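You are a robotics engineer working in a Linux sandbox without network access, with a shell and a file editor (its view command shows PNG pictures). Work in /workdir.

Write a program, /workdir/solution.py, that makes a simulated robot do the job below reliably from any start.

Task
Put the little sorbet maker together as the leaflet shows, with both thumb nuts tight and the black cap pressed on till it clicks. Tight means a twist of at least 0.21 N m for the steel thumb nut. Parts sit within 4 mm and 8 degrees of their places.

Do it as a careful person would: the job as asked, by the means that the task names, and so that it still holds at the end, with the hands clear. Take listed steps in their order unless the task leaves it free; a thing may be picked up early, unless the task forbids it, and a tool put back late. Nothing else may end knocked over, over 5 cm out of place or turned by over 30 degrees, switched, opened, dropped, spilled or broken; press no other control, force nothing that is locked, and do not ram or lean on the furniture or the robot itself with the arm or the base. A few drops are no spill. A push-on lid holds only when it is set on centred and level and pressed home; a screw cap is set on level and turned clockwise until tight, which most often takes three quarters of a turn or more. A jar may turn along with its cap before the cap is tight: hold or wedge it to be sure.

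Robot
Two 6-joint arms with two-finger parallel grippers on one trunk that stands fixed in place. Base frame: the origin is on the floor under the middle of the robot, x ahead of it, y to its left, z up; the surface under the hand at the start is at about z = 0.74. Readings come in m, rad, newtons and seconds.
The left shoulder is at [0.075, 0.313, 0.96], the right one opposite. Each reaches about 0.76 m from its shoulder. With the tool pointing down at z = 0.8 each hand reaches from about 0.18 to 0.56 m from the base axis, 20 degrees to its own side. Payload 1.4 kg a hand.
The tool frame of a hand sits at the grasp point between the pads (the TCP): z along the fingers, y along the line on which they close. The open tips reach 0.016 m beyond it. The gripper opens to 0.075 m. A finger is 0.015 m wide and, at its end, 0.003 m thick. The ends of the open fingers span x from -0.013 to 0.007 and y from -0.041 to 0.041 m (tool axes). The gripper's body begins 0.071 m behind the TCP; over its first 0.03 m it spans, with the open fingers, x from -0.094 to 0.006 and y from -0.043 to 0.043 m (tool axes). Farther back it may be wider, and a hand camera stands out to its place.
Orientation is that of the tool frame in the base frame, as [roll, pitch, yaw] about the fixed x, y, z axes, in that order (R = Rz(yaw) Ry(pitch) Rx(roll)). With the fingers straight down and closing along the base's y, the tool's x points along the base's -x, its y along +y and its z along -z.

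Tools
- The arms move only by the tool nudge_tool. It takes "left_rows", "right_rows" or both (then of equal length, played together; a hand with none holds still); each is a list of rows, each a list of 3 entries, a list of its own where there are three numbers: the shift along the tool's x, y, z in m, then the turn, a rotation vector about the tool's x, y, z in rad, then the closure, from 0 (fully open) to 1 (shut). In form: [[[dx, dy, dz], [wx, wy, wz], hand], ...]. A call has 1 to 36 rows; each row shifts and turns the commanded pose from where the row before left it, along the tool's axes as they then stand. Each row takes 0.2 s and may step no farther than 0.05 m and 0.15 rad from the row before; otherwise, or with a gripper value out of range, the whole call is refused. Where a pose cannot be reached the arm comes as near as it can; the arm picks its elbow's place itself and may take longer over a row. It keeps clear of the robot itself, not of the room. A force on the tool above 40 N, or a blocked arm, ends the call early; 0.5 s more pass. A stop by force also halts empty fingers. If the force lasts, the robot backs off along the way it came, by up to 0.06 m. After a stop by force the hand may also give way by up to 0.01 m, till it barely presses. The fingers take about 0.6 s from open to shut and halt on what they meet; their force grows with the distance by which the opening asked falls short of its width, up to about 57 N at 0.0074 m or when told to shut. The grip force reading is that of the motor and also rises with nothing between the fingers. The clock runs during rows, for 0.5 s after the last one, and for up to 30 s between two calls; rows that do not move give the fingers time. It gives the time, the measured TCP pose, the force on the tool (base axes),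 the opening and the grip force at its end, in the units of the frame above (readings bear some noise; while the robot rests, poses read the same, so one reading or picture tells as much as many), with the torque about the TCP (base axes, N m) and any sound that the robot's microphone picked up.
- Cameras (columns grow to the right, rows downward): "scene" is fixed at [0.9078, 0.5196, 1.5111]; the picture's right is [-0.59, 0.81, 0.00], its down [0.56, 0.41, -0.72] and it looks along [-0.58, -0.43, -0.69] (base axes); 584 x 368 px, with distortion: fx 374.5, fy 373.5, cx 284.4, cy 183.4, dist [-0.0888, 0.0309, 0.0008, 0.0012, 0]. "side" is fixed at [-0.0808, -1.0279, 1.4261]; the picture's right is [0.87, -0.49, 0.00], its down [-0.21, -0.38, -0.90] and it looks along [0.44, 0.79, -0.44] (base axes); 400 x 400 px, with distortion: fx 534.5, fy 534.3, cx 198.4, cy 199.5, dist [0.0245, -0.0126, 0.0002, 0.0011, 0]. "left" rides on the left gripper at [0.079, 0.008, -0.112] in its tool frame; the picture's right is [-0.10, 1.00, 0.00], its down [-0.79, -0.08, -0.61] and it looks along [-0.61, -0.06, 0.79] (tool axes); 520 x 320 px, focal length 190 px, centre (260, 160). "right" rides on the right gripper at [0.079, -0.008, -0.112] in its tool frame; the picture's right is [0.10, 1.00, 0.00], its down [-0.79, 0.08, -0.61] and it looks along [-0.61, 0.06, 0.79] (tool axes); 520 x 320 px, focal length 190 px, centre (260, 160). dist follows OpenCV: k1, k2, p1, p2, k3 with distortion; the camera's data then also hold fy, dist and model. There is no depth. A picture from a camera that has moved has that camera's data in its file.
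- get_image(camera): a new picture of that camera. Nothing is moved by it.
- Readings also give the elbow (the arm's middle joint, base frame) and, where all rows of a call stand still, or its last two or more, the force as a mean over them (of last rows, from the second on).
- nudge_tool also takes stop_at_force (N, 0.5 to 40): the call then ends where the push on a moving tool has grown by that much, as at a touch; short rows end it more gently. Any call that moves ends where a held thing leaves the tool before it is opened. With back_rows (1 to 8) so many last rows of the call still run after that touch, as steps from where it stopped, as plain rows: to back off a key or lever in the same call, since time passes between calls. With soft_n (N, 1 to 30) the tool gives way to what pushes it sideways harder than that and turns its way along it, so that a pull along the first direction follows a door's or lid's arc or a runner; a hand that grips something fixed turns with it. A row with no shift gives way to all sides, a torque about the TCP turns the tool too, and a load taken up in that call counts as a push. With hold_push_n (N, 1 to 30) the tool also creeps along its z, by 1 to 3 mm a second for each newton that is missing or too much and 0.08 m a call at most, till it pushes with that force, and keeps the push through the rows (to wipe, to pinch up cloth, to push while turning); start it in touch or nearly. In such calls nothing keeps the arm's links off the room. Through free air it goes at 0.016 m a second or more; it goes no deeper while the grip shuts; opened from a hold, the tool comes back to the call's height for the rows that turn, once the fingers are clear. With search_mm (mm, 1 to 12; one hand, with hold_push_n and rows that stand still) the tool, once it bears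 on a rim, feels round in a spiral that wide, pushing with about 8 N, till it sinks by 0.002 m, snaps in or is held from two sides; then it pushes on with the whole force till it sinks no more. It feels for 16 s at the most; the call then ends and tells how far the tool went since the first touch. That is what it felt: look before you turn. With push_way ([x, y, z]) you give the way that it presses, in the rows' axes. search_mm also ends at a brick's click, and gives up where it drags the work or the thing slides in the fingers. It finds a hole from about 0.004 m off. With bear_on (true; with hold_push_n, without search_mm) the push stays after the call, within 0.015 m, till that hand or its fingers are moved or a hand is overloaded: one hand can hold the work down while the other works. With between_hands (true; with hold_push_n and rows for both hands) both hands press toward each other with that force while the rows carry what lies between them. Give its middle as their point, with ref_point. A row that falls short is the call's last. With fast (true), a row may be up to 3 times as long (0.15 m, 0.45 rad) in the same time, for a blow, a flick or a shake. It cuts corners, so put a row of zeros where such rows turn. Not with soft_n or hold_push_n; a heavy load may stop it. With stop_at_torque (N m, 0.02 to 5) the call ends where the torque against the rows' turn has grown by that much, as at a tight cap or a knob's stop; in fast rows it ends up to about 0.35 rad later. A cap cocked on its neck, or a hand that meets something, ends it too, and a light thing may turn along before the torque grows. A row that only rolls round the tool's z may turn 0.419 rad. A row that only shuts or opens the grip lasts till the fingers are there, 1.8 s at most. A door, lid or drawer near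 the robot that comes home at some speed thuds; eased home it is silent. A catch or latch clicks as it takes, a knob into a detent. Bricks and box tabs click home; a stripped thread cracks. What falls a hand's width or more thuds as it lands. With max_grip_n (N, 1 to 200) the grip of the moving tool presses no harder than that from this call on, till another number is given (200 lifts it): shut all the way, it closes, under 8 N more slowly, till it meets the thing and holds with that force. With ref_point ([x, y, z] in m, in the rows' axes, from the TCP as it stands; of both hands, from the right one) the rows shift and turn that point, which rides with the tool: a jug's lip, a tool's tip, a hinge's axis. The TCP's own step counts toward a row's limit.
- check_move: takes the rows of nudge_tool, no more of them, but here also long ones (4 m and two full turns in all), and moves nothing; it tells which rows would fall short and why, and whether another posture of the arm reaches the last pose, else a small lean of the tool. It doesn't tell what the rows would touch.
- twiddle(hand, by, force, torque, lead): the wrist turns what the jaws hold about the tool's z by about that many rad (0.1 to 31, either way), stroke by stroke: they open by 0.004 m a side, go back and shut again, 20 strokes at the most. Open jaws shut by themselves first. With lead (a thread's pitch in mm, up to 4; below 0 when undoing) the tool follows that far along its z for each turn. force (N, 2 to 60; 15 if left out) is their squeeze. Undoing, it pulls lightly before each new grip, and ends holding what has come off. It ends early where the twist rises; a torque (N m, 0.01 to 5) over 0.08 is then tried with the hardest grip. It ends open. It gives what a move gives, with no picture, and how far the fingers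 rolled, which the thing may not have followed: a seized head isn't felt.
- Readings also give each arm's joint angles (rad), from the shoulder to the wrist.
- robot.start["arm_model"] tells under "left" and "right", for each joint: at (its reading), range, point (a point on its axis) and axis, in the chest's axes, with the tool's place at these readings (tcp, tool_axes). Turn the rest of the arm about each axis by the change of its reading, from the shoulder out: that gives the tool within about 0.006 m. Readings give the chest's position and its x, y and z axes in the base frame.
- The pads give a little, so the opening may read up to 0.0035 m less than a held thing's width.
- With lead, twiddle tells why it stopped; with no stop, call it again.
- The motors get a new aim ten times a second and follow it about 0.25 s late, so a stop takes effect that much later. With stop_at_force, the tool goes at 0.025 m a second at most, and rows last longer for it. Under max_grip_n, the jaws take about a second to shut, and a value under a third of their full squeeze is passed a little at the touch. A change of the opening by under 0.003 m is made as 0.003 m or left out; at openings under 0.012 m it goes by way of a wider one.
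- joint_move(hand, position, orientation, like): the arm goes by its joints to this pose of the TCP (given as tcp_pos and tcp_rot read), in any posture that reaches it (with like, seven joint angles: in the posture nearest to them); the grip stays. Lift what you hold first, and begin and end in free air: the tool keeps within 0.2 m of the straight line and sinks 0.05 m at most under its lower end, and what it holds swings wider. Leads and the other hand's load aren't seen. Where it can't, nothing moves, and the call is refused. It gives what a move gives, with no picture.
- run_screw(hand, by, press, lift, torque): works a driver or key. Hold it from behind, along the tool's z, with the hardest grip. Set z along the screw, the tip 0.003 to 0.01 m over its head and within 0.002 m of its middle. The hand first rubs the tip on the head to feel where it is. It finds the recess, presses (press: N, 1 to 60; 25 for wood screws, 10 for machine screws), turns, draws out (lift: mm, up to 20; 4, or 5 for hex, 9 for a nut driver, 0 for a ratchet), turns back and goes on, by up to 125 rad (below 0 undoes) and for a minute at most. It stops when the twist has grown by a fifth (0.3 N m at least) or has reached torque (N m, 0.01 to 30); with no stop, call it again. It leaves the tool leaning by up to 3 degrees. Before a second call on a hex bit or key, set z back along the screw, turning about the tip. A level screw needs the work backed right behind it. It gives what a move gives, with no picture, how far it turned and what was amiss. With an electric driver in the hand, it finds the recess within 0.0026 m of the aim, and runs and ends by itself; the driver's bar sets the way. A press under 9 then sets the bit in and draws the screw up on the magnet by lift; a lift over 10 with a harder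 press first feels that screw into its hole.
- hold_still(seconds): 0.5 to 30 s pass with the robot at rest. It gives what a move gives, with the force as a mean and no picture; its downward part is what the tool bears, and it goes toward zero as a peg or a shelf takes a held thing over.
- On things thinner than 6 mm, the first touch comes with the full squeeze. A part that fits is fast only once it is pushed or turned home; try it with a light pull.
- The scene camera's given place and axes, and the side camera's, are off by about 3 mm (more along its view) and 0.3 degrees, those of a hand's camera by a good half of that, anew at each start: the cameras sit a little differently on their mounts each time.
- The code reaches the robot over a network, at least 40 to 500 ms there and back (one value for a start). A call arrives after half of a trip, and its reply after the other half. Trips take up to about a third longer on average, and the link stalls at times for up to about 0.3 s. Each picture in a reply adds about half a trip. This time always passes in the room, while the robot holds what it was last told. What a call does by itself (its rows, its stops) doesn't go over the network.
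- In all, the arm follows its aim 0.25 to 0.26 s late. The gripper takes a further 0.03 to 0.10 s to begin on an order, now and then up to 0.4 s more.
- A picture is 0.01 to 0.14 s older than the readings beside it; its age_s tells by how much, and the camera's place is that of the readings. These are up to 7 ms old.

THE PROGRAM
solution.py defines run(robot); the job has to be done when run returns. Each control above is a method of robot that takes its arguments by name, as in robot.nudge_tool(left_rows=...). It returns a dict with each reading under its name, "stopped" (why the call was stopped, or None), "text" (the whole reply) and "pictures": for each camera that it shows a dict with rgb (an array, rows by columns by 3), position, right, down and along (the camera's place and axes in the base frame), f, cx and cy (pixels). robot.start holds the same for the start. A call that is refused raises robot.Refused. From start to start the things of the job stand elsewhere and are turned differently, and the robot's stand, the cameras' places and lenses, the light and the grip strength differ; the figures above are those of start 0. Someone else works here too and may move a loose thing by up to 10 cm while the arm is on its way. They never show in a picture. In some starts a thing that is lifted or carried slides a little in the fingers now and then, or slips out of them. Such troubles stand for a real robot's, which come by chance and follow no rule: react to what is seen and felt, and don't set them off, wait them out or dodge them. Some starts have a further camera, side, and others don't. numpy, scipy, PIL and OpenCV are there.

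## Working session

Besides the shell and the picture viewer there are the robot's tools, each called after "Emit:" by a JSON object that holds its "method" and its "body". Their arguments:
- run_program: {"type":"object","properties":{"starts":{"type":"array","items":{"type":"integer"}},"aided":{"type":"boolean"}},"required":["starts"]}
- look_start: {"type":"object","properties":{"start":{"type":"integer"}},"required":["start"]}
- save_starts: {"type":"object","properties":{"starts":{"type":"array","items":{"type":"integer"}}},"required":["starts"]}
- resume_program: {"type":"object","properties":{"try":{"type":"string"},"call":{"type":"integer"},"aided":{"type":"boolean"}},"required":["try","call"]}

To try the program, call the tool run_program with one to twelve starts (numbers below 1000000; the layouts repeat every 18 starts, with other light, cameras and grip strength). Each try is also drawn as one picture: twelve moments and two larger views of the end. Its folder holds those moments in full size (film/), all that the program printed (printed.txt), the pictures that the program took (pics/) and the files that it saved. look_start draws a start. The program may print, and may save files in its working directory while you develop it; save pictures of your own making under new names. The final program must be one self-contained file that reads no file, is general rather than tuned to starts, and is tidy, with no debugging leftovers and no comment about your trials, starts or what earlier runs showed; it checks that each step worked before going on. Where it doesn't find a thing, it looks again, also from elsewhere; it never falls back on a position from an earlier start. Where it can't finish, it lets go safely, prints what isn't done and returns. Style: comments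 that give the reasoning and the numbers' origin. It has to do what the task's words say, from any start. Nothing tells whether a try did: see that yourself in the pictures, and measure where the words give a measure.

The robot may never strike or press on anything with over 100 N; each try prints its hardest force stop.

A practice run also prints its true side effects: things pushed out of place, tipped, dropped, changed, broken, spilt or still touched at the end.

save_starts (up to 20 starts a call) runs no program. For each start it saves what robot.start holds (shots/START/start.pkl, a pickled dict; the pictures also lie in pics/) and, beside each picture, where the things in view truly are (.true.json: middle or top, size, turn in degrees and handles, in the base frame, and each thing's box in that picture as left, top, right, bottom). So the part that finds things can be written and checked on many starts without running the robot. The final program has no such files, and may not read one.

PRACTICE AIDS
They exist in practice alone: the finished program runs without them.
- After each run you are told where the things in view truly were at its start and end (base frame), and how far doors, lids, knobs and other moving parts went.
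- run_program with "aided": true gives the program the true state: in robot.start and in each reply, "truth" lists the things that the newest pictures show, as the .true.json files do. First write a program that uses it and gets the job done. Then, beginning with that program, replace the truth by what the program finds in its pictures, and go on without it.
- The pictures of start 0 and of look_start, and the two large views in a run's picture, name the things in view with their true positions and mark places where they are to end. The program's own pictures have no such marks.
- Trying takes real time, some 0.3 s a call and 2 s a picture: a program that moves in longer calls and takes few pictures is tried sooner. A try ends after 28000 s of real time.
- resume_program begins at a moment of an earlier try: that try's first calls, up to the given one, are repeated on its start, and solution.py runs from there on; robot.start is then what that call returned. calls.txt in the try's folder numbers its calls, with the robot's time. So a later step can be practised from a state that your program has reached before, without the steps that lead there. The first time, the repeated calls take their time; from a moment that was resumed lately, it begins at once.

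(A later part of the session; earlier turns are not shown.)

```bash
cd /workdir && cat src/k_job.py
```

```text
# ----------------------------------------------------------------------------
# The job.
# ----------------------------------------------------------------------------
def fmt(v, k=1e3): return np.round(np.asarray(v) * k, 1).tolist()  #dbg
def record(*args): pass  #dbg


class Step:
    """How a part goes in (lengths in mm).

    It comes to rest with its origin at x and height in the pail's frame, and has play there. On the way down it
    passes entries: what it meets, at which height of that, and the play there if it is so little that it needs care.
    """

    def __init__(self, text, shape, mass, height, play, entries, x=0, yaw=0.0):
        self.text, self.shape, self.mass, self.height, self.play = text, shape, mass, height * MM, play * MM
        self.entries = [(target, level * MM, room * MM) for target, level, room in entries]
        # It comes from 20 mm over its first entry, and over the pail's rim.
        self.top = (max(FLOOR[entries[0][0]] + entries[0][1], 145) + 20) * MM
        # All the right ways to sit; round parts and the nuts may come at any heading.
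        self.keyed, self.pinned = shape in (DASHER, BRIDGE, CRANK), shape in (NUT, CAP)
        self.seats = upright(np.array([x, 0, height]) * MM, yaw) @ symmetries(PAIL if self.keyed else CAN)
        # The points of the part that have to be in line, in its own frame.
        self.probes = np.array([[x, 0, 0] for x in ((-STUD_X, STUD_X) if shape is BRIDGE else (0,))]) * MM


# A nut drops till its foot is at THREAD and then sinks by PITCH a turn, down to the bridge (mm).
THREAD, PITCH, BRIDGE_TOP = 191.5, 1.25, 184
# The leaflet's order. The masses are from how far the arm sags, the plays from the shapes.
FLOOR = {PAIL: 0, CAN: 14, DASHER: 18, CRANK: BRIDGE_TOP}
STEPS = [Step("the can in the pail's ring", CAN, 0.28, 14, 1.3, [(PAIL, 30, 1.3)]),
         Step("the dasher in the can", DASHER, 0.15, 18, 5, [(CAN, 135, 0)]),
         Step("the lid on the can", LID, 0.16, 142, 2.5,
              [(DASHER, 189, 0), (DASHER, 178, 0), (DASHER, 158, 0), (CAN, 135, 1.5)]),
         Step("the bridge on the studs", BRIDGE, 0.42, 172, 0.9,
              [(DASHER, 196, 0), (DASHER, 185, 0), (PAIL, STUD_TOP, 0.9), (DASHER, 165, 0)]),
         Step("the first nut tight", NUT, 0.05, THREAD, 0.2, [(PAIL, STUD_TOP, 0.6)], x=STUD_X),
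         Step("the second nut tight", NUT, 0.05, THREAD, 0.2, [(PAIL, STUD_TOP, 0.6)], x=-STUD_X),
         Step("the crank on the shaft", CRANK, 0.1, BRIDGE_TOP, 2.5, [(DASHER, 196, 1.0), (DASHER, 185, 0)], yaw=90 * DEG),
         Step("the cap pressed on", CAP, 0.01, 205, 2.5, [(CRANK, 30, 0.8)])]
HOVER = 4.5 * MM
HUB = 9 * MM        # the crank sags on its square, so only the middle of its hub tells where the shaft is


class Fitting:
    """A held part on its way to its seat."""

    def __init__(self, scene, move, step):
        self.scene, self.arm, self.step, self.pail = scene, move.arm, step, scene.part(PAIL)
        hand = inv(self.pail.pose) @ move.goal @ move.hand
        self.seat = min(step.seats, key=lambda seat: norm(difference(seat, hand @ self.arm.grip)))

    def at(self, shape, height):
        """The part's pose when its origin is at this height of the pail or of a thing in it."""
        target, pivot = self.scene.part(shape), HUB if shape is CRANK else height
        pose = self.pail.pose @ self.seat
        pose[:3, 3] = apply(target.pose, np.r_[self.seat[:2, 3], pivot]) + (height - pivot) * EZ
        if self.step.shape is CRANK:
            pose = pose @ spin(2, wrap(heading(target.pose) - heading(pose), 90 * DEG))
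        return pose

    def hand(self, shape, height):
        return self.at(shape, height) @ inv(self.arm.grip)

    def above(self, shape, height):
        """How far the part's highest probe is above that."""
        probes = self.step.probes
        return (apply(self.arm.pose @ self.arm.grip, probes) - apply(self.at(shape, height), probes))[:, 2].max()

    def trim(self, shape, height, tolerance):
        """Set the wrist so that the shoulder alone will lower the probes onto an entry.

        A joint that moves stops anywhere within some mrad, but one at rest stays put. So only the joints that
        have to are moved, again and again till the readings agree.
        """
        arm, probes = self.arm, self.step.probes
        joints, wanted = np.arange(3, 4 + len(probes)), apply(self.at(shape, height), probes)
        for _ in range(9):
            now = apply(arm.pose @ arm.grip, probes)
            J = np.array([jacobian(arm.frames, point)[:3] for point in now])
            over, lever = (now - wanted)[:, 2], J[:, 2, 1].mean()
            miss = (now - J[..., 1] * over.mean() / lever - wanted)[:, :2]
            print('    trim', fmt(miss), fmt(over))  #dbg
            levers = J[:, :2, joints].reshape(-1, len(joints))
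            change = np.zeros(6)
            change[joints] = np.linalg.lstsq(levers, -miss.ravel(), rcond=None)[0]
            change[joints] *= np.abs(change[joints]) * np.abs(levers).max(0) > 0.4 * tolerance
            if norm(miss).max() < tolerance or not change.any():
                return
            change = np.clip(change, -0.04, 0.04)
            run_up = np.sign(change) * np.maximum(np.abs(change), 0.016)
            # The part must not come to lie on the entry meanwhile.
            lowest = (over + J[:, 2] @ change).min()
            change[1] = (HOVER - lowest) / lever * (lowest < 0.002)
            arm.freeze()
            arm.run([arm.goal + change - run_up * share for share in (1, 1, 0.7, 0.4, 0.15, 0)])
            arm.bias += 0.2 * np.clip(arm.goal - arm.q, -0.01, 0.01) * (run_up != 0)

    def dip(self, shape, height):
        """Lower the part past an entry by the shoulder alone, which is about level with it; tells if it went in."""
        arm = self.arm
        arm.freeze()
        for drop in (self.above(shape, height) + 0.006, 0.004):
            turn = -drop / jacobian(arm.frames, (arm.pose @ arm.grip)[:3, 3])[2, 1]
            arm.run(np.linspace(arm.goal, arm.goal + turn * np.eye(6)[1], 5)[1:])
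            print('  dip', shape.name, fmt(height), fmt(apply(arm.pose @ arm.grip, self.step.probes) - apply(self.at(shape, height), self.step.probes)), fmt(arm.force, 1))  #dbg
            # Friction holds a free part back by up to 3 mm; one that is stuck stays about level with the entry.
            if not -0.004 < self.above(shape, height) < -0.001:
                break
        return self.above(shape, height) < -0.0035

    def sink(self, shape, height):
        """Lower the part straight past an entry; tells if it went in."""
        for depth in (0.006, 0.009):
            self.arm.run(self.arm.straight(self.hand(shape, height - depth), 0.004))
            print('  sink', shape.name, fmt(height), fmt(self.above(shape, height)))  #dbg
            if not -0.004 < self.above(shape, height) < -0.001:
                break
        return self.above(shape, height) < -0.0035

    def rub(self, shape, height):
        """Rub the part on an entry in a widening spiral, so that it drops in where it is nearly in line."""
        arm = self.arm
        # The arm gives 5 mm a newton sideways, so the part's own spiral is some millimetres narrower.
        rows = np.arange(1, 61)
        radius = np.interp(rows, [0, 6, 54, 60], [0, 0.002, 0.008, 0])
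        twist = (0.12 if self.step.shape is CRANK else 0.02) * np.sin(0.47 * rows) * np.minimum(radius / 0.004, 1)
        # Circling rolls the dasher round in the bridge, so the second half goes the other way.
        angle = 0.8 * np.abs(rows - 34)
        circles = shift(radius[:, None] * np.c_[np.cos(angle), np.sin(angle), 0 * rows])
        path = arm.within_reach(circles @ self.at(shape, height) @ spin(2, twist) @ inv(arm.grip), arm.play)
        arm.run(path, np.outer(ramp(len(path), 3) * 2.5, -EZ))
        print('  rubbed', fmt(difference(arm.pose @ arm.grip, self.at(shape, height))))  #dbg

    def feel_for(self, shape, height):
        self.rub(shape, height)
        return self.sink(shape, height)

    def lower(self):
        """Lower the part, which is past all entries, onto its seat; tells if it got there."""
        height = self.step.height
        self.arm.run(self.arm.straight(self.hand(PAIL, height - 0.003), 0.004))
        print('  seat', fmt(difference(self.arm.pose @ self.arm.grip, self.at(PAIL, height))), fmt(self.arm.force, 1))  #dbg
        return self.above(PAIL, height) < 0.003

    def on_pin(self):
        """Whether a nut or the cap is on its pin.

        The fingers hide too much of it to tell that by its height. But off the pin it follows a tug of 9 mm to
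        either side more than half of the way, and on it only by its play.
        """
        arm, places = self.arm, []
        self.lower()
        arm.freeze()
        T = shift(0, 0, 2.5 * MM) @ arm.target
        for side in (1, -1):
            arm.run(arm.straight(T @ shift(0, 0.009 * side, 0), 0.004))
            places.append((inv(T) @ arm.pose @ arm.grip)[1, 3])
        arm.run(arm.straight(T, 0.004))
        print('  tug', fmt(places), fmt(self.above(PAIL, self.step.height)))  #dbg
        return places[0] - places[1] < 0.0045 + self.step.play


class Strokes:
    """A hand round a nut on its stud. Angles count clockwise from the start of the hand's sweep."""
    GRIP = 32       # N; the fingers then slip round the nut at about 0.5 N m, before the pail would turn

    def __init__(self, move, doubt):
        self.move, self.arm, self.nut = move, move.arm, move.body
        self.doubt = doubt              # by how many turns the nut may be nearer to the bridge than counted
        self.hold = shift(-self.nut.position) @ self.nut.pose @ move.hand
        self.flats = move.sweep / 2 + np.arctan2(move.hand[1, 1], move.hand[0, 1])    # where the pads lie on flats
        self.offset = np.zeros(3)       # makes up for where the hand comes to rest between strokes
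        self.loose = [0.1]              # torque readings while the nut runs freely; they are mostly the joints' friction

    @property
    def angle(self):
        return self.move.sweep / 2 - heading(self.arm.pose @ inv(self.hold))

    @property
    def to_go(self):
        """How many turns the nut is still above the bridge."""
        return (self.nut.expected[2, 3] / MM - BRIDGE_TOP) / PITCH

    def hand(self, angle):
        return shift(self.nut.position + self.offset) @ spin(2, self.move.sweep / 2 - angle) @ self.hold

    def arc(self, end, pace):
        """The joint path round the nut; each gear takes up its play in the direction in which it is going."""
        hands = self.hand(np.linspace(self.angle, end, 2 + int(abs(end - self.angle) / pace)))
        return self.arm.within_reach(hands, np.clip(np.gradient(self.arm.solve(hands), axis=0) / 0.002, -1, 1))

    def count(self, turned):
        change = upright([0, 0, -PITCH * MM * min(turned / (2 * np.pi), self.to_go)], -turned)
        self.flats, self.nut.pose, self.nut.expected = self.flats + turned, self.nut.pose @ change, self.nut.expected @ change

    def regrip(self):
        """Open the fingers, turn back and close them on the first flats; a loose nut lines up with them."""
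        arm, first = self.arm, max((self.flats + 20 * DEG) % FLAT - 20 * DEG, 0)
        for start in np.minimum((first + np.array([0, 45, 30, 15]) * DEG) % FLAT, self.move.sweep):
            back = self.arc(start, 0.14)
            stopped = arm.play_rows(arm.finger_rows(self.move.opening) + arm.rows([*back, back[-1]]) + arm.finger_rows(0),
                                    max_grip_n=self.GRIP)
            miss = difference(self.hand(start), arm.pose)[:3] - self.offset
            print('   regrip', round(start / DEG), round(self.angle / DEG), fmt(miss), fmt(self.offset), arm.opening)  #dbg
            if stopped or not 0.022 < arm.opening < 0.031:
                self.nut.lost = True
                raise Trouble(f"the fingers closed to {arm.opening / MM:.0f} mm on a nut")
            # Along the closing line it is the nut that centres the hand.
            self.offset = np.clip(self.offset + 0.5 * (miss - miss @ arm.pose[:3, 1] * arm.pose[:3, 1]), -0.005, 0.005)
            if arm.opening < ON_FLATS:
                self.count(wrap(self.angle - self.flats, FLAT))
                return

    def turn(self, end):
        """Turn the nut on to this angle; tells if it is then tight. In its first turn it is pressed on with 2 N."""
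        arm, path, start, opening = self.arm, self.arc(end, 0.11), self.angle, self.arm.opening
        first = self.to_go > (THREAD - BRIDGE_TOP) / PITCH - 0.9
        stopped = arm.follow(path, np.outer(ramp(len(path), 2) * 2 * first, -EZ))
        self.count(self.angle - start)
        print('   turn', round(start / DEG), round(self.angle / DEG), 'to go %.2f' % self.to_go, 'off', fmt(difference(arm.pose, self.hand(self.angle))[:3] + self.offset), 'tq', fmt(arm.torque), 'open', arm.opening, arm.reply[arm.side + '_grasp_force'])  #dbg
        if stopped or arm.opening < 0.022:
            raise Trouble(f"the hand has come off a nut ({stopped})")
        # The torque reads true only at rest, and scatters by 0.05 N m even then; so it has to show well over the
        # 0.21 N m that is asked. A nut that prises the fingers apart has twice that.
        twist, prised = arm.torque[2] - np.median(self.loose), arm.opening > opening + 0.8 * MM
        if prised:
            self.doubt = np.inf
        elif twist < 0.15:
            self.loose.append(arm.torque[2])
        return twist > (0.2 if prised else 0.32)

    def run(self):
        """Run the nut down its 6 turns in whole strokes; where it may be about to seat, go on by 10 degrees at a time."""
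        end = stroke_within(self.move.sweep)
        for _ in range(int((self.to_go + 3) * 2 * np.pi / end) + 3):
            self.regrip()
            stops = np.arange(end, self.angle + 4 * DEG, -10 * DEG)[::-1]
            free = (stops < self.angle + (self.to_go - self.doubt) * 2 * np.pi).sum()
            if any(self.turn(stop) for stop in stops[max(free - 1, 0):]):
                return
        raise Trouble("a nut does not get tight")


class Job(Scene):
    def __init__(self, robot):
        super().__init__(robot)
        self.seated = {}    # for each step, the part that is in its place
        self.begun = set()  # the steps whose nut has been turned

    # ---- Taking and leaving parts ----
    def arrive(self, arm, T, up):
        """Come down on T from up above it."""
        path = arm.reach(line(shift(up) @ T, T, norm(up) / 4.5))
        # Joints that the way down hardly moves get a run-up of their own, or friction would leave them anywhere.
        travel = path[-1] - path[0]
        way = np.where(np.abs(travel) > 0.004, np.sign(travel), np.where(arm.way < 0, -1, 1))
        path -= np.outer(np.linspace(1, 0, len(path)), way * np.maximum(0.016 - np.abs(travel), 0))
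        path[-1] = arm.solve(T, way)
        back = np.linspace(arm.goal, path[0], 2 + int(np.abs(path[0] - arm.goal).max() / 0.04))[1:]
< truncated lines 262-451 >
...   self.assembled.append(body)
        # What goes over the dasher's shaft pulls it to within a millimetre of its own middle.
        if body.shape in (LID, BRIDGE, CRANK):
            dasher = self.part(DASHER)
            dasher.expected = upright(np.r_[apply(body.expected, HUB * EZ)[:2], FLOOR[DASHER] * MM], heading(dasher.expected))
            dasher.spread = [0.7 * MM] * 2 + dasher.spread[2:]
        return True

    # ---- Fitting a part ----
    def enter(self, fitting, shape, height, play):
        """Bring the held part past one entry; tells if that worked."""
        arm = fitting.arm
        if fitting.above(shape, height) > 0.025:
            arm.run(arm.straight(fitting.hand(shape, height + HOVER + 0.012)))
        if not play:
            if fitting.step.entries[0][:2] == (shape, height):
                self.arrive(arm, fitting.hand(shape, height + HOVER), 0.012 * EZ)
            return fitting.sink(shape, height) or fitting.feel_for(shape, height)
        for _ in range(2):
            self.arrive(arm, fitting.hand(shape, height + HOVER), 0.012 * EZ)
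            self.measure_held(arm)
            fitting.trim(shape, height, 0.5 * play)
            went_in = fitting.dip(shape, height) or fitting.feel_for(shape, height)
            if fitting.on_pin() if fitting.step.pinned else went_in:
                return True
        return False

    def seat(self, fitting):
        """Bring the held part through all entries onto its seat; tells if that worked."""
        if not all(self.enter(fitting, *entry) for entry in fitting.step.entries):
            return False
        if fitting.lower() or fitting.step.pinned:
            return True
        # It may only seem to be high, having slid in the fingers; or it may need a wiggle.
        self.measure_held(fitting.arm)
        if fitting.above(PAIL, fitting.step.height) > 0.003:
            fitting.rub(PAIL, fitting.step.height)
        return fitting.lower()

    def place(self, move, step):
        """Carry the held part over its place, lower it into it, let go and check it."""
        arm, fitting = move.arm, Fitting(self, move, step)
        self.park(self.other(arm))
        self.approach(arm, arm.reach(fitting.hand(PAIL, step.top)), fitting.pail)
        self.go(arm, arm.reach(fitting.hand(PAIL, step.top)))
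        arm.resync()
        for _ in range(2):
            self.bring_observer(fitting)
            self.measure_held(arm)
            if self.seat(fitting):
                return self.check_seat(fitting, self.release(arm, move.width + SLACK))
            self.lift(arm, fitting.hand(PAIL, step.top))
        raise Trouble(f"the {step.shape.name} does not go in")

    def screw(self, step):
        """Run a nut down its stud and tighten it."""
        nut = self.seated[step]
        move = plan_strokes(self.arms, self.full_room, nut, nut.base.pose @ shift(*nut.expected[:2, 3], BRIDGE_TOP * MM))
        if not move.arm:
            raise DeadEnd("neither hand can turn a nut")
        self.reach_for(move)
        # After a trouble the count may rest on the nut's height in pictures, which is up to 3 turns off.
        arm, strokes = move.arm, Strokes(move, 3 if step in self.begun else 0.15)
        self.begun.add(step)
        strokes.run()
        arm.freeze()
        arm.play_rows(arm.rows([arm.goal] * 2) + arm.finger_rows(move.opening))
        arm.run(strokes.arc(move.sweep / 2, 0.14))
        arm.withdraw(hover_height(nut, arm.target) * EZ)
        if strokes.to_go > 2.5:
            nut.lost = True
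            raise Trouble("a nut is tight before it is down")
        nut.expected[2, 3] = BRIDGE_TOP * MM

    def snapped(self):
        return any(word in sound for arm in self.arms for sound in arm.sounds for word in ("snap", "click"))

    def press(self, cap):
        """Push the cap down with shut fingers, harder and harder, till it snaps on."""
        move = plan_press(self.arms, self.full_room, cap)
        if not move.arm:
            raise DeadEnd("neither hand can press on the cap")
        self.reach_for(move)
        arm, force = move.arm, 0
        arm.run(arm.straight(shift(0, 0, -0.006) @ arm.target, 0.002))
        arm.freeze()
        arm.load, touch = np.r_[fingertip(arm.pose), 0], arm.pose
        print('  touch', fmt(apply(arm.pose, arm.load[:3]) - apply(cap.pose, CAP.high * EZ)), move.bend, move.push)  #dbg
        # The arm's flex shifts the readings by 0.4 mm a newton; more than that is a slip.
        while (force < HARDEST_PRESS and arm.force[2] < 35 and not self.snapped()
               and norm(difference(arm.pose, touch)[:3]) < (6 + 0.45 * force) * MM):
            arm.run([arm.goal] * 4, np.outer(force + np.arange(1, 5), move.push))
            force += 4
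            print('  press', force, fmt(difference(arm.pose, touch)), fmt(arm.force, 1))  #dbg
        arm.run([arm.goal] * 6, np.outer(force * np.linspace(0.8, 0, 6), move.push))
        arm.withdraw(LIFT * EZ)
        if not self.snapped():
            cap.lost = True
            raise Trouble("the cap has not clicked")

    def square_up(self):
        """Tells if the crank is still square to the bridge after the work on the cap; if not, turns it back."""
        pail, crank = self.part(PAIL), self.part(CRANK)
        arm = min(self.arms, key=lambda arm: norm(arm.pose[:3, 3] - crank.position))
        self.park(self.other(arm))
        views = self.lookouts(arm, apply(crank.pose, CRANK.middle), self.room(arm), 40)
        for view in best_views(views, crank, self.but(crank), 1):
            self.travel(arm, view.q)
        views = [self.look(arm)]
        self.sighted(views, pail)

        def turned(angle):
            return shift(crank.position) @ spin(2, angle) @ shift(-crank.position) @ crank.pose

        crank.pose, _ = search(views, CRANK, turned(np.arange(-30, 31, 1.5) * DEG), grid([0.002, 0.002, 0], MM), self.but(crank))
        self.sighted(views, crank)
        crank.expected, off = inv(pail.pose) @ crank.pose, wrap(heading(crank.pose) - heading(pail.pose), 90 * DEG)
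        print('  crank off', round(off / DEG, 1))  #dbg
        # At 4 degrees the crank's middle is half of the allowed 4 mm off.
        if abs(off) < 4 * DEG:
            return True
        knob = [pinch for pinch in holds(CRANK) if pinch[0] == 22 * MM]
        move = plan_move(self.arms, self.full_room, crank, knob, LIFT, turned(np.array([-off])), LIFT, 0.0)
        if not move.arm:
            raise DeadEnd("neither hand can turn the crank square")
        self.reach_for(move)
        arm = move.arm
        arm.play_rows(arm.finger_rows(0), max_grip_n=10)
        arm.run(arm.within_reach(turned(np.linspace(0, -off, 6)) @ move.hand, arm.play))
        arm.freeze()
        arm.play_rows(arm.rows([arm.goal]) + arm.finger_rows(move.opening))
        arm.withdraw(hover_height(crank, arm.target) * EZ)
        return False

    # ---- Choosing what to do next ----
    def lift_for(self, body, step):
        """How far a part has to be lifted; one that has caught in the pail must go back past all entries."""
        x, y, z = apply(inv(self.part(PAIL).pose), body.position)
        return max(LIFT, step.top - z) if np.hypot(x, y) < 0.075 or z > 0.1 else LIFT

    def move_to(self, body, step, goals, leeway, rise=LIFT):
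        return plan_move(self.arms, self.full_room, body, holds(body.shape), self.lift_for(body, step), goals, rise, leeway)

    def spots(self, body, lean, count):
        return itertools.islice(free_spots(body.shape, lean, self.part(BENCH), self.but(body)), count)

    def stops(self, body, turning):
        """Lists of poses in which to set a part down on its way: standing, or still lying but turned."""
        if not turning:
            yield from self.spots(body, standing(body.shape), 14)
        elif tilt(body.pose) > 10 * DEG:
            # The hand can stand a part up if that tips its top away from the shoulder.
            for poses in self.spots(body, make_pose(np.zeros(3), body.pose[:3, :3]), 14):
                shoulder = min(SHOULDER.values(), key=lambda shoulder: norm(shoulder - poses[0, :3, 3]))
                toward = unit(poses[:, :2, 2]) @ unit((shoulder - poses[0, :3, 3])[:2]) > np.cos(20 * DEG)
                if toward.any():
                    yield poses[toward]

    def first_move(self, body, step, detours, leeway=0.0):
        """The first move of the best way to the seat with so many stops on the table."""
        if not detours:
            return self.move_to(body, step, self.part(PAIL).pose @ step.seats, leeway, step.top - step.height)
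        best, start, turns = Move(), body.pose, symmetries(body.shape)
        for poses in self.stops(body, turning=detours > 1):
            while len(poses) and (move := self.move_to(body, step, poses, leeway)).arm:
                body.pose = move.goal
                cost, body.pose = move.cost + self.first_move(body, step, detours - 1).cost, start
                if cost < best.cost:
                    best = dataclasses.replace(move, cost=cost)
                # Next, the headings that differ from this one by 30 degrees or more.
                poses = poses[(poses[:, :3, 0] @ (move.goal @ turns)[:, :3, 0].T).max(1) < np.cos(20 * DEG)]
            if best.arm:
                break
        return best

    def move_held(self, arm, goals, rise):
        """The best move to one of the goals with the hold that the arm has."""
        opening, hand = arm.opening + SLACK, inv(arm.grip)
        costs = setting_costs(self.full_room(arm, opening, [arm.held]), hand[None], goals, rise)[0]
        return Move(costs.min(), arm, arm.held, arm.opening, opening, hand, goals[costs.argmin()]) if costs.min() < np.inf else Move()

    def move_aside(self, arm):
        """A move that puts the held part on the table."""
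        moves = (self.move_held(arm, poses, LIFT) for poses in self.spots(arm.held, standing(arm.held.shape), 30))
        return next((move for move in moves if move.arm), Move())

    def find_lost(self, step):
        """Look for the lost things that are in the way or are needed now."""
        for body in self.but(*(arm.held for arm in self.arms)):
            if body.lost and body.shape in TALL:
                self.locate(body)
        if step in self.seated and self.seated[step].lost:
            body = self.seated.pop(step)
            self.assembled.remove(body)
            body.base = None
        bodies = [body for body in self.things if body.shape is step.shape and body not in self.assembled]
        for body in bodies:
            # A nut that may be on its stud has to be found even if the other one is at hand.
            if body.lost and (all(each.lost for each in bodies) or body.position[2] > TABLE + 0.1):
                self.locate(body)
        return [body for body in bodies if not body.lost]

    def advance(self, step, keep_hold):
        """Make one move toward the end of a step; tells if that is reached."""
        bodies = self.find_lost(step)
        for arm in self.arms:
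            if arm.held:
                onward = self.move_held(arm, self.part(PAIL).pose @ step.seats, step.top - step.height)
                aside = Move() if keep_hold and onward.arm else self.move_aside(arm)
                if not (aside.arm or onward.arm):
                    raise DeadEnd(f"there is no room to set the {step.shape.name} down")
                self.set_down(aside) if aside.arm else self.place(onward, step)
                return False
        if step in self.seated or any(self.adopt(body, step) for body in bodies):
            if step.shape is NUT:
                self.screw(step)
            if step.shape is CAP and not self.snapped():
                self.press(self.seated[step])
            return step.shape is not CAP or self.square_up()
        # The part goes straight to its seat if it can, else by way of the table; a tight squeeze comes last.
        for leeway, detours in itertools.product((0, 3 * MM), range(3)):
            move = min((self.first_move(body, step, detours, leeway) for body in bodies), key=lambda move: move.cost)
            if move.arm:
                break
        else:
            raise DeadEnd(f"no way was found to take the {step.shape.name}")
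        self.take(move, step)
        self.set_down(move) if detours else self.place(move, step)
        return False

    def back_off(self):
        """After a trouble: open empty fingers, and raise the hands straight up out of the work."""
        for arm in self.arms:
            if arm.held and arm.opening < EMPTY:
                arm.held.pose = arm.pose @ arm.grip
                arm.held.lost, arm.held, arm.load = True, None, NO_LOAD
            arm.freeze()
            if not arm.held and arm.closure > 0.9:
                arm.play_rows(arm.rows([arm.goal]) + arm.finger_rows(arm.opening + SLACK))
            room = self.room(arm)
            lowest = apply(arm.pose, room.hand[:, :3])[:, 2].min()
            path = arm.solve(line(arm.target, shift(0, 0, max(self.ceiling() + 0.01 - lowest, 0)) @ arm.target), arm.play)
            arm.follow(list(itertools.takewhile(lambda q: joint_room(q) > 0.02 and room.gap(q)[0] > -0.01, path)))

    def do(self, step):
        """Work at a step till it is done; after a trouble, go on from how things then are."""
        keep_hold, reason = False, f"the {step.shape.name} cannot be held right"
        for arm in self.arms:
            arm.sounds.clear()
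        for _ in range(14):
            try:
                if self.advance(step, keep_hold):
                    return
            except Trouble as trouble:
                print("Trouble:", trouble, 't', max(a.reply['t'] for a in self.arms))  #dbg
                # If only the pail has moved, the hold on the part is as good as before.
                reason, keep_hold = trouble, self.part(PAIL).lost
                self.back_off()
        raise DeadEnd(reason)

    def finish(self):
        """Leave the work with the hands empty and clear of it."""
        for arm in sorted(self.arms, key=lambda arm: arm.held is None):
            with contextlib.suppress(Trouble, self.robot.Refused):
                if arm.held and (move := self.move_aside(arm)).arm:
                    self.set_down(move)
            with contextlib.suppress(Trouble, self.robot.Refused):
                self.park(arm)


def run(robot):
    robot = Recorder(robot)  #dbg
    job, undone = Job(robot), list(STEPS)
    try:
        job.survey()
        checkpoint(job, 'survey')  #dbg
        while undone:
            job.do(undone[0])
            checkpoint(job, f'{8 - len(undone)}{undone[0].shape.name}')  #dbg
            undone.pop(0)
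    except (Trouble, DeadEnd, robot.Refused) as reason:
        print(f"Stopped, as {reason}. Not done: {'; '.join(step.text for step in undone)}.")
    except Exception: print(_tb.format_exc())  #dbg
    if job.things:
        job.finish()
    final(job)  #dbg
```

```bash
cd /workdir && sed -n 258,455p src/k_job.py
```

```text
        way = np.where(np.abs(travel) > 0.004, np.sign(travel), np.where(arm.way < 0, -1, 1))
        path -= np.outer(np.linspace(1, 0, len(path)), way * np.maximum(0.016 - np.abs(travel), 0))
        path[-1] = arm.solve(T, way)
        back = np.linspace(arm.goal, path[0], 2 + int(np.abs(path[0] - arm.goal).max() / 0.04))[1:]
        arm.run([*back, path[0], *path[1:-1], (path[-2] + 3 * path[-1]) / 4, path[-1]])
        print('   arrive', fmt(difference(arm.pose, T)), fmt(arm.q - arm.goal), fmt(arm.bias))  #dbg
        arm.learn()

    def reach_for(self, move):
        """Bring the fingers to a part, looking twice on the way that it is still there."""
        arm, body = move.arm, move.body
        print(body.shape.name, arm.side, round(move.cost, 1), 'width', fmt(move.width), 'pitch', round(np.arccos(-(body.pose @ move.hand)[2, 2]) / DEG), move.goal is not None and round(np.arccos(-(move.goal @ move.hand)[2, 2]) / DEG), 'sweep', round(move.sweep / DEG), 't', max(a.reply['t'] for a in self.arms))  #dbg
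        self.park(self.other(arm))
        arm.closure, arm.opening = 1 - move.opening / FULL_OPENING, max(arm.opening, move.opening)
        up, height = way_in(body.pose @ move.hand), hover_height(body, body.pose @ move.hand)

        def hand(over):
            return shift(up * over) @ body.pose @ move.hand

        far = self.approach(arm, arm.reach(hand(height)), body.base or body)
        self.go(arm, arm.reach(hand(height)))
        arm.resync()
        near, far.spread = self.look(arm), 2.5 * VIEW_SPREAD
        self.sighted([near], body.base or body)
        self.sighted([far, near], body)
        for _ in range(3):
            self.arrive(arm, hand(height - 0.016), up * 0.02)
            if norm(difference(arm.pose, arm.target)[:3]) < max(0.3 * (move.opening - move.width) - MM, 2 * MM):
                break
        arm.run(arm.straight(hand(0), 0.006))
        miss = difference(hand(0), arm.pose)[:3]
        if norm(miss) > 1.5 * MM:
            arm.run(arm.straight(shift(np.clip(0.7 * miss, -0.003, 0.003)) @ arm.target, 0.001))
        print('  at pick', fmt(miss), fmt(difference(arm.pose, hand(0))))  #dbg

    def take(self, move, step):
        """Close the fingers on a part and lift it."""
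        arm, body = move.arm, move.body
        self.reach_for(move)
        arm.play_rows(arm.finger_rows(0), max_grip_n=200)
        off = difference(inv(arm.pose) @ body.pose @ move.hand, np.eye(4))
        print('  closed', fmt(off), arm.opening, arm.reply[arm.side + '_grasp_force'])  #dbg
        if not max(move.width - 0.006, EMPTY) < arm.opening < move.width + 0.004:
            body.lost = True
            raise Trouble(f"the fingers closed to {arm.opening / MM:.0f} mm on the {body.shape.name}")
        # The pads centre and square the part, so only what the hand is off along them remains.
        grip = moved(np.eye(4), off * [1, 0, 1, 0, 1, 0]) @ inv(move.hand)
        if body.shape is NUT:
            grip = grip @ spin(2, wrap(np.arctan2(grip[1, 1], grip[1, 0]) + FLAT / 2 * (arm.opening > ON_FLATS), FLAT))
        arm.held, arm.grip, arm.first_grip = body, grip, grip
        arm.load = np.r_[apply(grip, body.shape.middle), step.mass]
        self.lift(arm, shift(0, 0, self.lift_for(body, step)) @ arm.target)

    def lift(self, arm, T):
        """Raise the hand straight to T; a part that does not come along with some newtons is let go."""
        arm.run(arm.straight(T, 0.006))
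        print('  lifted', fmt(difference(arm.pose, T)), arm.opening, fmt(arm.force, 1))  #dbg
        if arm.pose[2, 3] < T[2, 3] - 0.012:
            body = self.release(arm, arm.opening + SLACK)
            body.lost = True
            raise Trouble(f"the {body.shape.name} is stuck")

    def release(self, arm, opening):
        """Let go of the held part and raise the fingers clear of it; returns the part."""
        body = arm.held
        body.pose = arm.pose @ arm.grip
        arm.held, arm.load = None, NO_LOAD
        arm.freeze()
        arm.play_rows(arm.rows([arm.goal]) + arm.finger_rows(opening))
        arm.withdraw(way_in(arm.target) * hover_height(body, arm.target))
        return body

    def set_down(self, move):
        """Put the held part on the table."""
        arm, body = move.arm, move.body
        print('  set down', fmt(move.goal[:3, 3]), round(heading(move.goal) / DEG), round(tilt(move.goal) / DEG))  #dbg
        self.park(self.other(arm))
        self.travel(arm, arm.reach(shift(0, 0, LIFT) @ move.goal @ inv(arm.grip)))
        arm.run(arm.straight(shift(0, 0, -0.003) @ move.goal @ inv(arm.grip), 0.004))
        self.release(arm, move.opening)
        body.pose = move.goal
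        self.sighted([self.look(arm)], body)

    # ---- Measuring a part against the pail, with both hands' cameras ----
    def loosen(self, body, expected, spread):
        """The bodies for a fit: body, the pail about where it is, and its contents where they sit in it."""
        pail = self.part(PAIL)
        pail.expected, pail.spread = upright(pail.position, heading(pail.pose)), [0.002] * 3 + [0.003, 0.003, 0.01]
        body.expected, body.spread = expected, spread
        return [body, *self.assembled]

    def bring_observer(self, fitting):
        """Put the other hand's camera where it best tells how the held part lies to what it has to meet."""
        arm, step, observer = fitting.arm, fitting.step, self.other(fitting.arm)
        shape, height, _ = max(step.entries, key=lambda entry: entry[2])
        postures = [arm.reach(fitting.hand(*place)) for place in ((shape, height + HOVER), (PAIL, step.top), (PAIL, step.height))]
        others = self.but(arm.held, *self.assembled)
        own, hand = self.imagine(arm, postures[0]), arm_as_body(arm)
        own.blockers, hand.pose = [], own.tool
        bodies = self.loosen(Body(step.shape, own.tool @ arm.grip), own.tool @ arm.grip, [0.003] * 3 + [0.04] * 3)
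        # How the probes shift against the target when the cameras and the bodies move; height matters less.
        probes, target = apply(bodies[0].pose, step.probes), bodies.index(self.part(shape))
        J = np.zeros((len(probes), 2 + len(bodies), 3, 6))
        for k, sign in ((0, 1), (target, -1)):
            J[:, 2 + k] = [sign * carried(probe - bodies[k].position)[:3] * [[1], [1], [0.4]] for probe in probes]
        J = J.swapaxes(1, 2).reshape(3 * len(probes), -1)
        centre, room = probes.mean(0), self.room(observer, postures=[arm.q, *postures])
        options = [view for view in self.lookouts(observer, centre, room, 140, 0.45)
                   if unit(view.camera[:3, 3] - centre)[2] > 0.15][:60]
        if not options:
            raise Trouble(f"the {observer.side} hand finds no place to watch from")
        options[0].spread = LOOSE_VIEW
        known = prior_equations([own, options[0]], bodies, np.zeros((2, 6)))[0]
        index = np.r_[0:6, 12:len(known)]
        known[np.ix_(index, index)] += 0.03 * edge_equations([own], bodies, others, 1)[0]

        def doubt(view):
            view.blockers, H = [hand], known.copy()
            H[6:, 6:] += 0.03 * edge_equations([view], bodies, others, 1)[0]
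            return np.trace(J @ np.linalg.solve(H, J.T))

        best = min(options, key=doubt)
        print('  observer options', len(options), best.q.round(2), fmt(best.camera[:3, 3] - centre), fmt(np.sqrt(doubt(best) / len(probes))))  #dbg
        self.travel(observer, best.q)

    def watch(self, arm):
        """Pictures of the pail from both hands; the working hand's camera sets the frame."""
        own = self.look(arm)
        self.sighted([own], self.part(PAIL))
        side = self.look(self.other(arm))
        register(side, self.assembled, self.but(*self.assembled))
        side.spread = 2 * VIEW_SPREAD
        return [own, side]

    def measure(self, views, body, expected, lean, guesses):
        """Fit a part together with the pail and its contents; returns the guess that fits clearly better, if any."""
        pail, others = self.part(PAIL), self.but(body, *self.assembled)
        better = reconsider(views, body, guesses, self.assembled + others)
        if better is not None:
            body.pose = expected = better
        views[1].spread = LOOSE_VIEW
        bodies = self.loosen(body, expected, [0.002] * 3 + [lean] * 3)
        old = [b.pose for b in bodies]  #dbg
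        cameras = fit(views, bodies, others, trust=0.1)
        for b, o in zip(bodies, old): print('  measured', b.shape.name, fmt(difference(b.pose, o)), round(b.score, 2), round(b.seen), fmt(difference(inv(pail.pose) @ b.pose, np.eye(4))) if b is not pail else (fmt(b.position), fmt(tilt(b.pose)), fmt(views[1].rest)), 'SWITCHED' * (b is body and better is not None)) if b.seen > 10 else 0  #dbg
        record(views, bodies, others, cameras)  #dbg
        if pail.score < 0.38:
            pail.lost = True
            raise Trouble("the pail is not where it was")
        return better

    def measure_held(self, arm):
        """See how the part sits in the fingers, in which it may have slid."""
        views, body = self.watch(arm), arm.held
        tool = views[0].tool
        # A small part's lean hardly shows, so it is taken to change less.
        slid = self.measure(views, body, tool @ arm.first_grip, 0.012 if body.shape in (NUT, CAP, LID) else 0.02,
                            tool @ slides(body.shape) @ arm.grip)
        arm.grip = inv(tool) @ body.pose
        if slid is not None:
            arm.first_grip = inv(tool) @ slid

    def check_seat(self, fitting, body):
        """See that a part that was let go sits right."""
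        step, views = fitting.step, self.watch(fitting.arm)
        if step.pinned:
            body.pose = make_pose(fitting.at(PAIL, step.height)[:3, 3], body.pose[:3, :3])
        x, y, yaw = grid([step.play + MM] * 2 + [0.005 * (body.shape.folds > 0)], 0.5 * MM).T
        guesses = shift(np.c_[x, y, 0 * x]) @ fitting.at(PAIL, step.height) @ spin(2, yaw * (30 if step.keyed else 100))
        self.measure(views, body, body.pose, 0.04, guesses)
        body.lost = body.score < 0.35
        if body.lost or not self.adopt(body, step):
            body.lost = body.score < 0.5 or step.pinned
            raise Trouble(f"the {body.shape.name} does not sit right")

    def adopt(self, body, step):
        """Tells if a part is in its seat; if so, it is from now on fitted as riding on the pail."""
        rest = inv(self.part(PAIL).pose) @ body.pose
        miss = min((difference(rest, seat) for seat in step.seats), key=lambda miss: norm(miss[3:]))
        off, lean = norm(miss[:2]), norm(miss[3:] * [1, 1, step.keyed])
        print('  adopt?', fmt(miss)) if off < 0.03 else 0  #dbg
        # What is round a pin cannot be off it, however it seems to sit. Another part that has caught on
        # something is 7 mm high at the least; the crank sags by 4 degrees.
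        if not (off < 0.008 and -0.011 < miss[2] < 0.0045 and lean < 25 * DEG if step.pinned
                else off < step.play + 0.003 and abs(miss[2]) < 0.0035 and lean < 7.5 * DEG):
            return False
        position = step.seats[0, :3, 3] + np.r_[miss[:2], 0] * step.play / max(off, step.play)
        if body.shape is NUT and miss[2] < -0.003:      # it has been screwed on already
            position[2] = max(rest[2, 3], BRIDGE_TOP * MM)
        body.expected = make_pose(position, rest[:3, :3]) if body.shape is CRANK else upright(position, heading(rest))
        lean = 0.015 if body.shape is CRANK else 0.002
        body.base, body.spread = self.part(PAIL), [0.3 * MM + 0.25 * step.play] * 2 + [0.4 * MM, lean, lean, 0.02]
        body.pose, self.seated[step] = body.base.pose @ body.expected, body
        self.assembled.append(body)
        # What goes over the dasher's shaft pulls it to within a millimetre of its own middle.
        if body.shape in (LID, BRIDGE, CRANK):
            dasher = self.part(DASHER)
            dasher.expected = upright(np.r_[apply(body.expected, HUB * EZ)[:2], FLOOR[DASHER] * MM], heading(dasher.expected))
```

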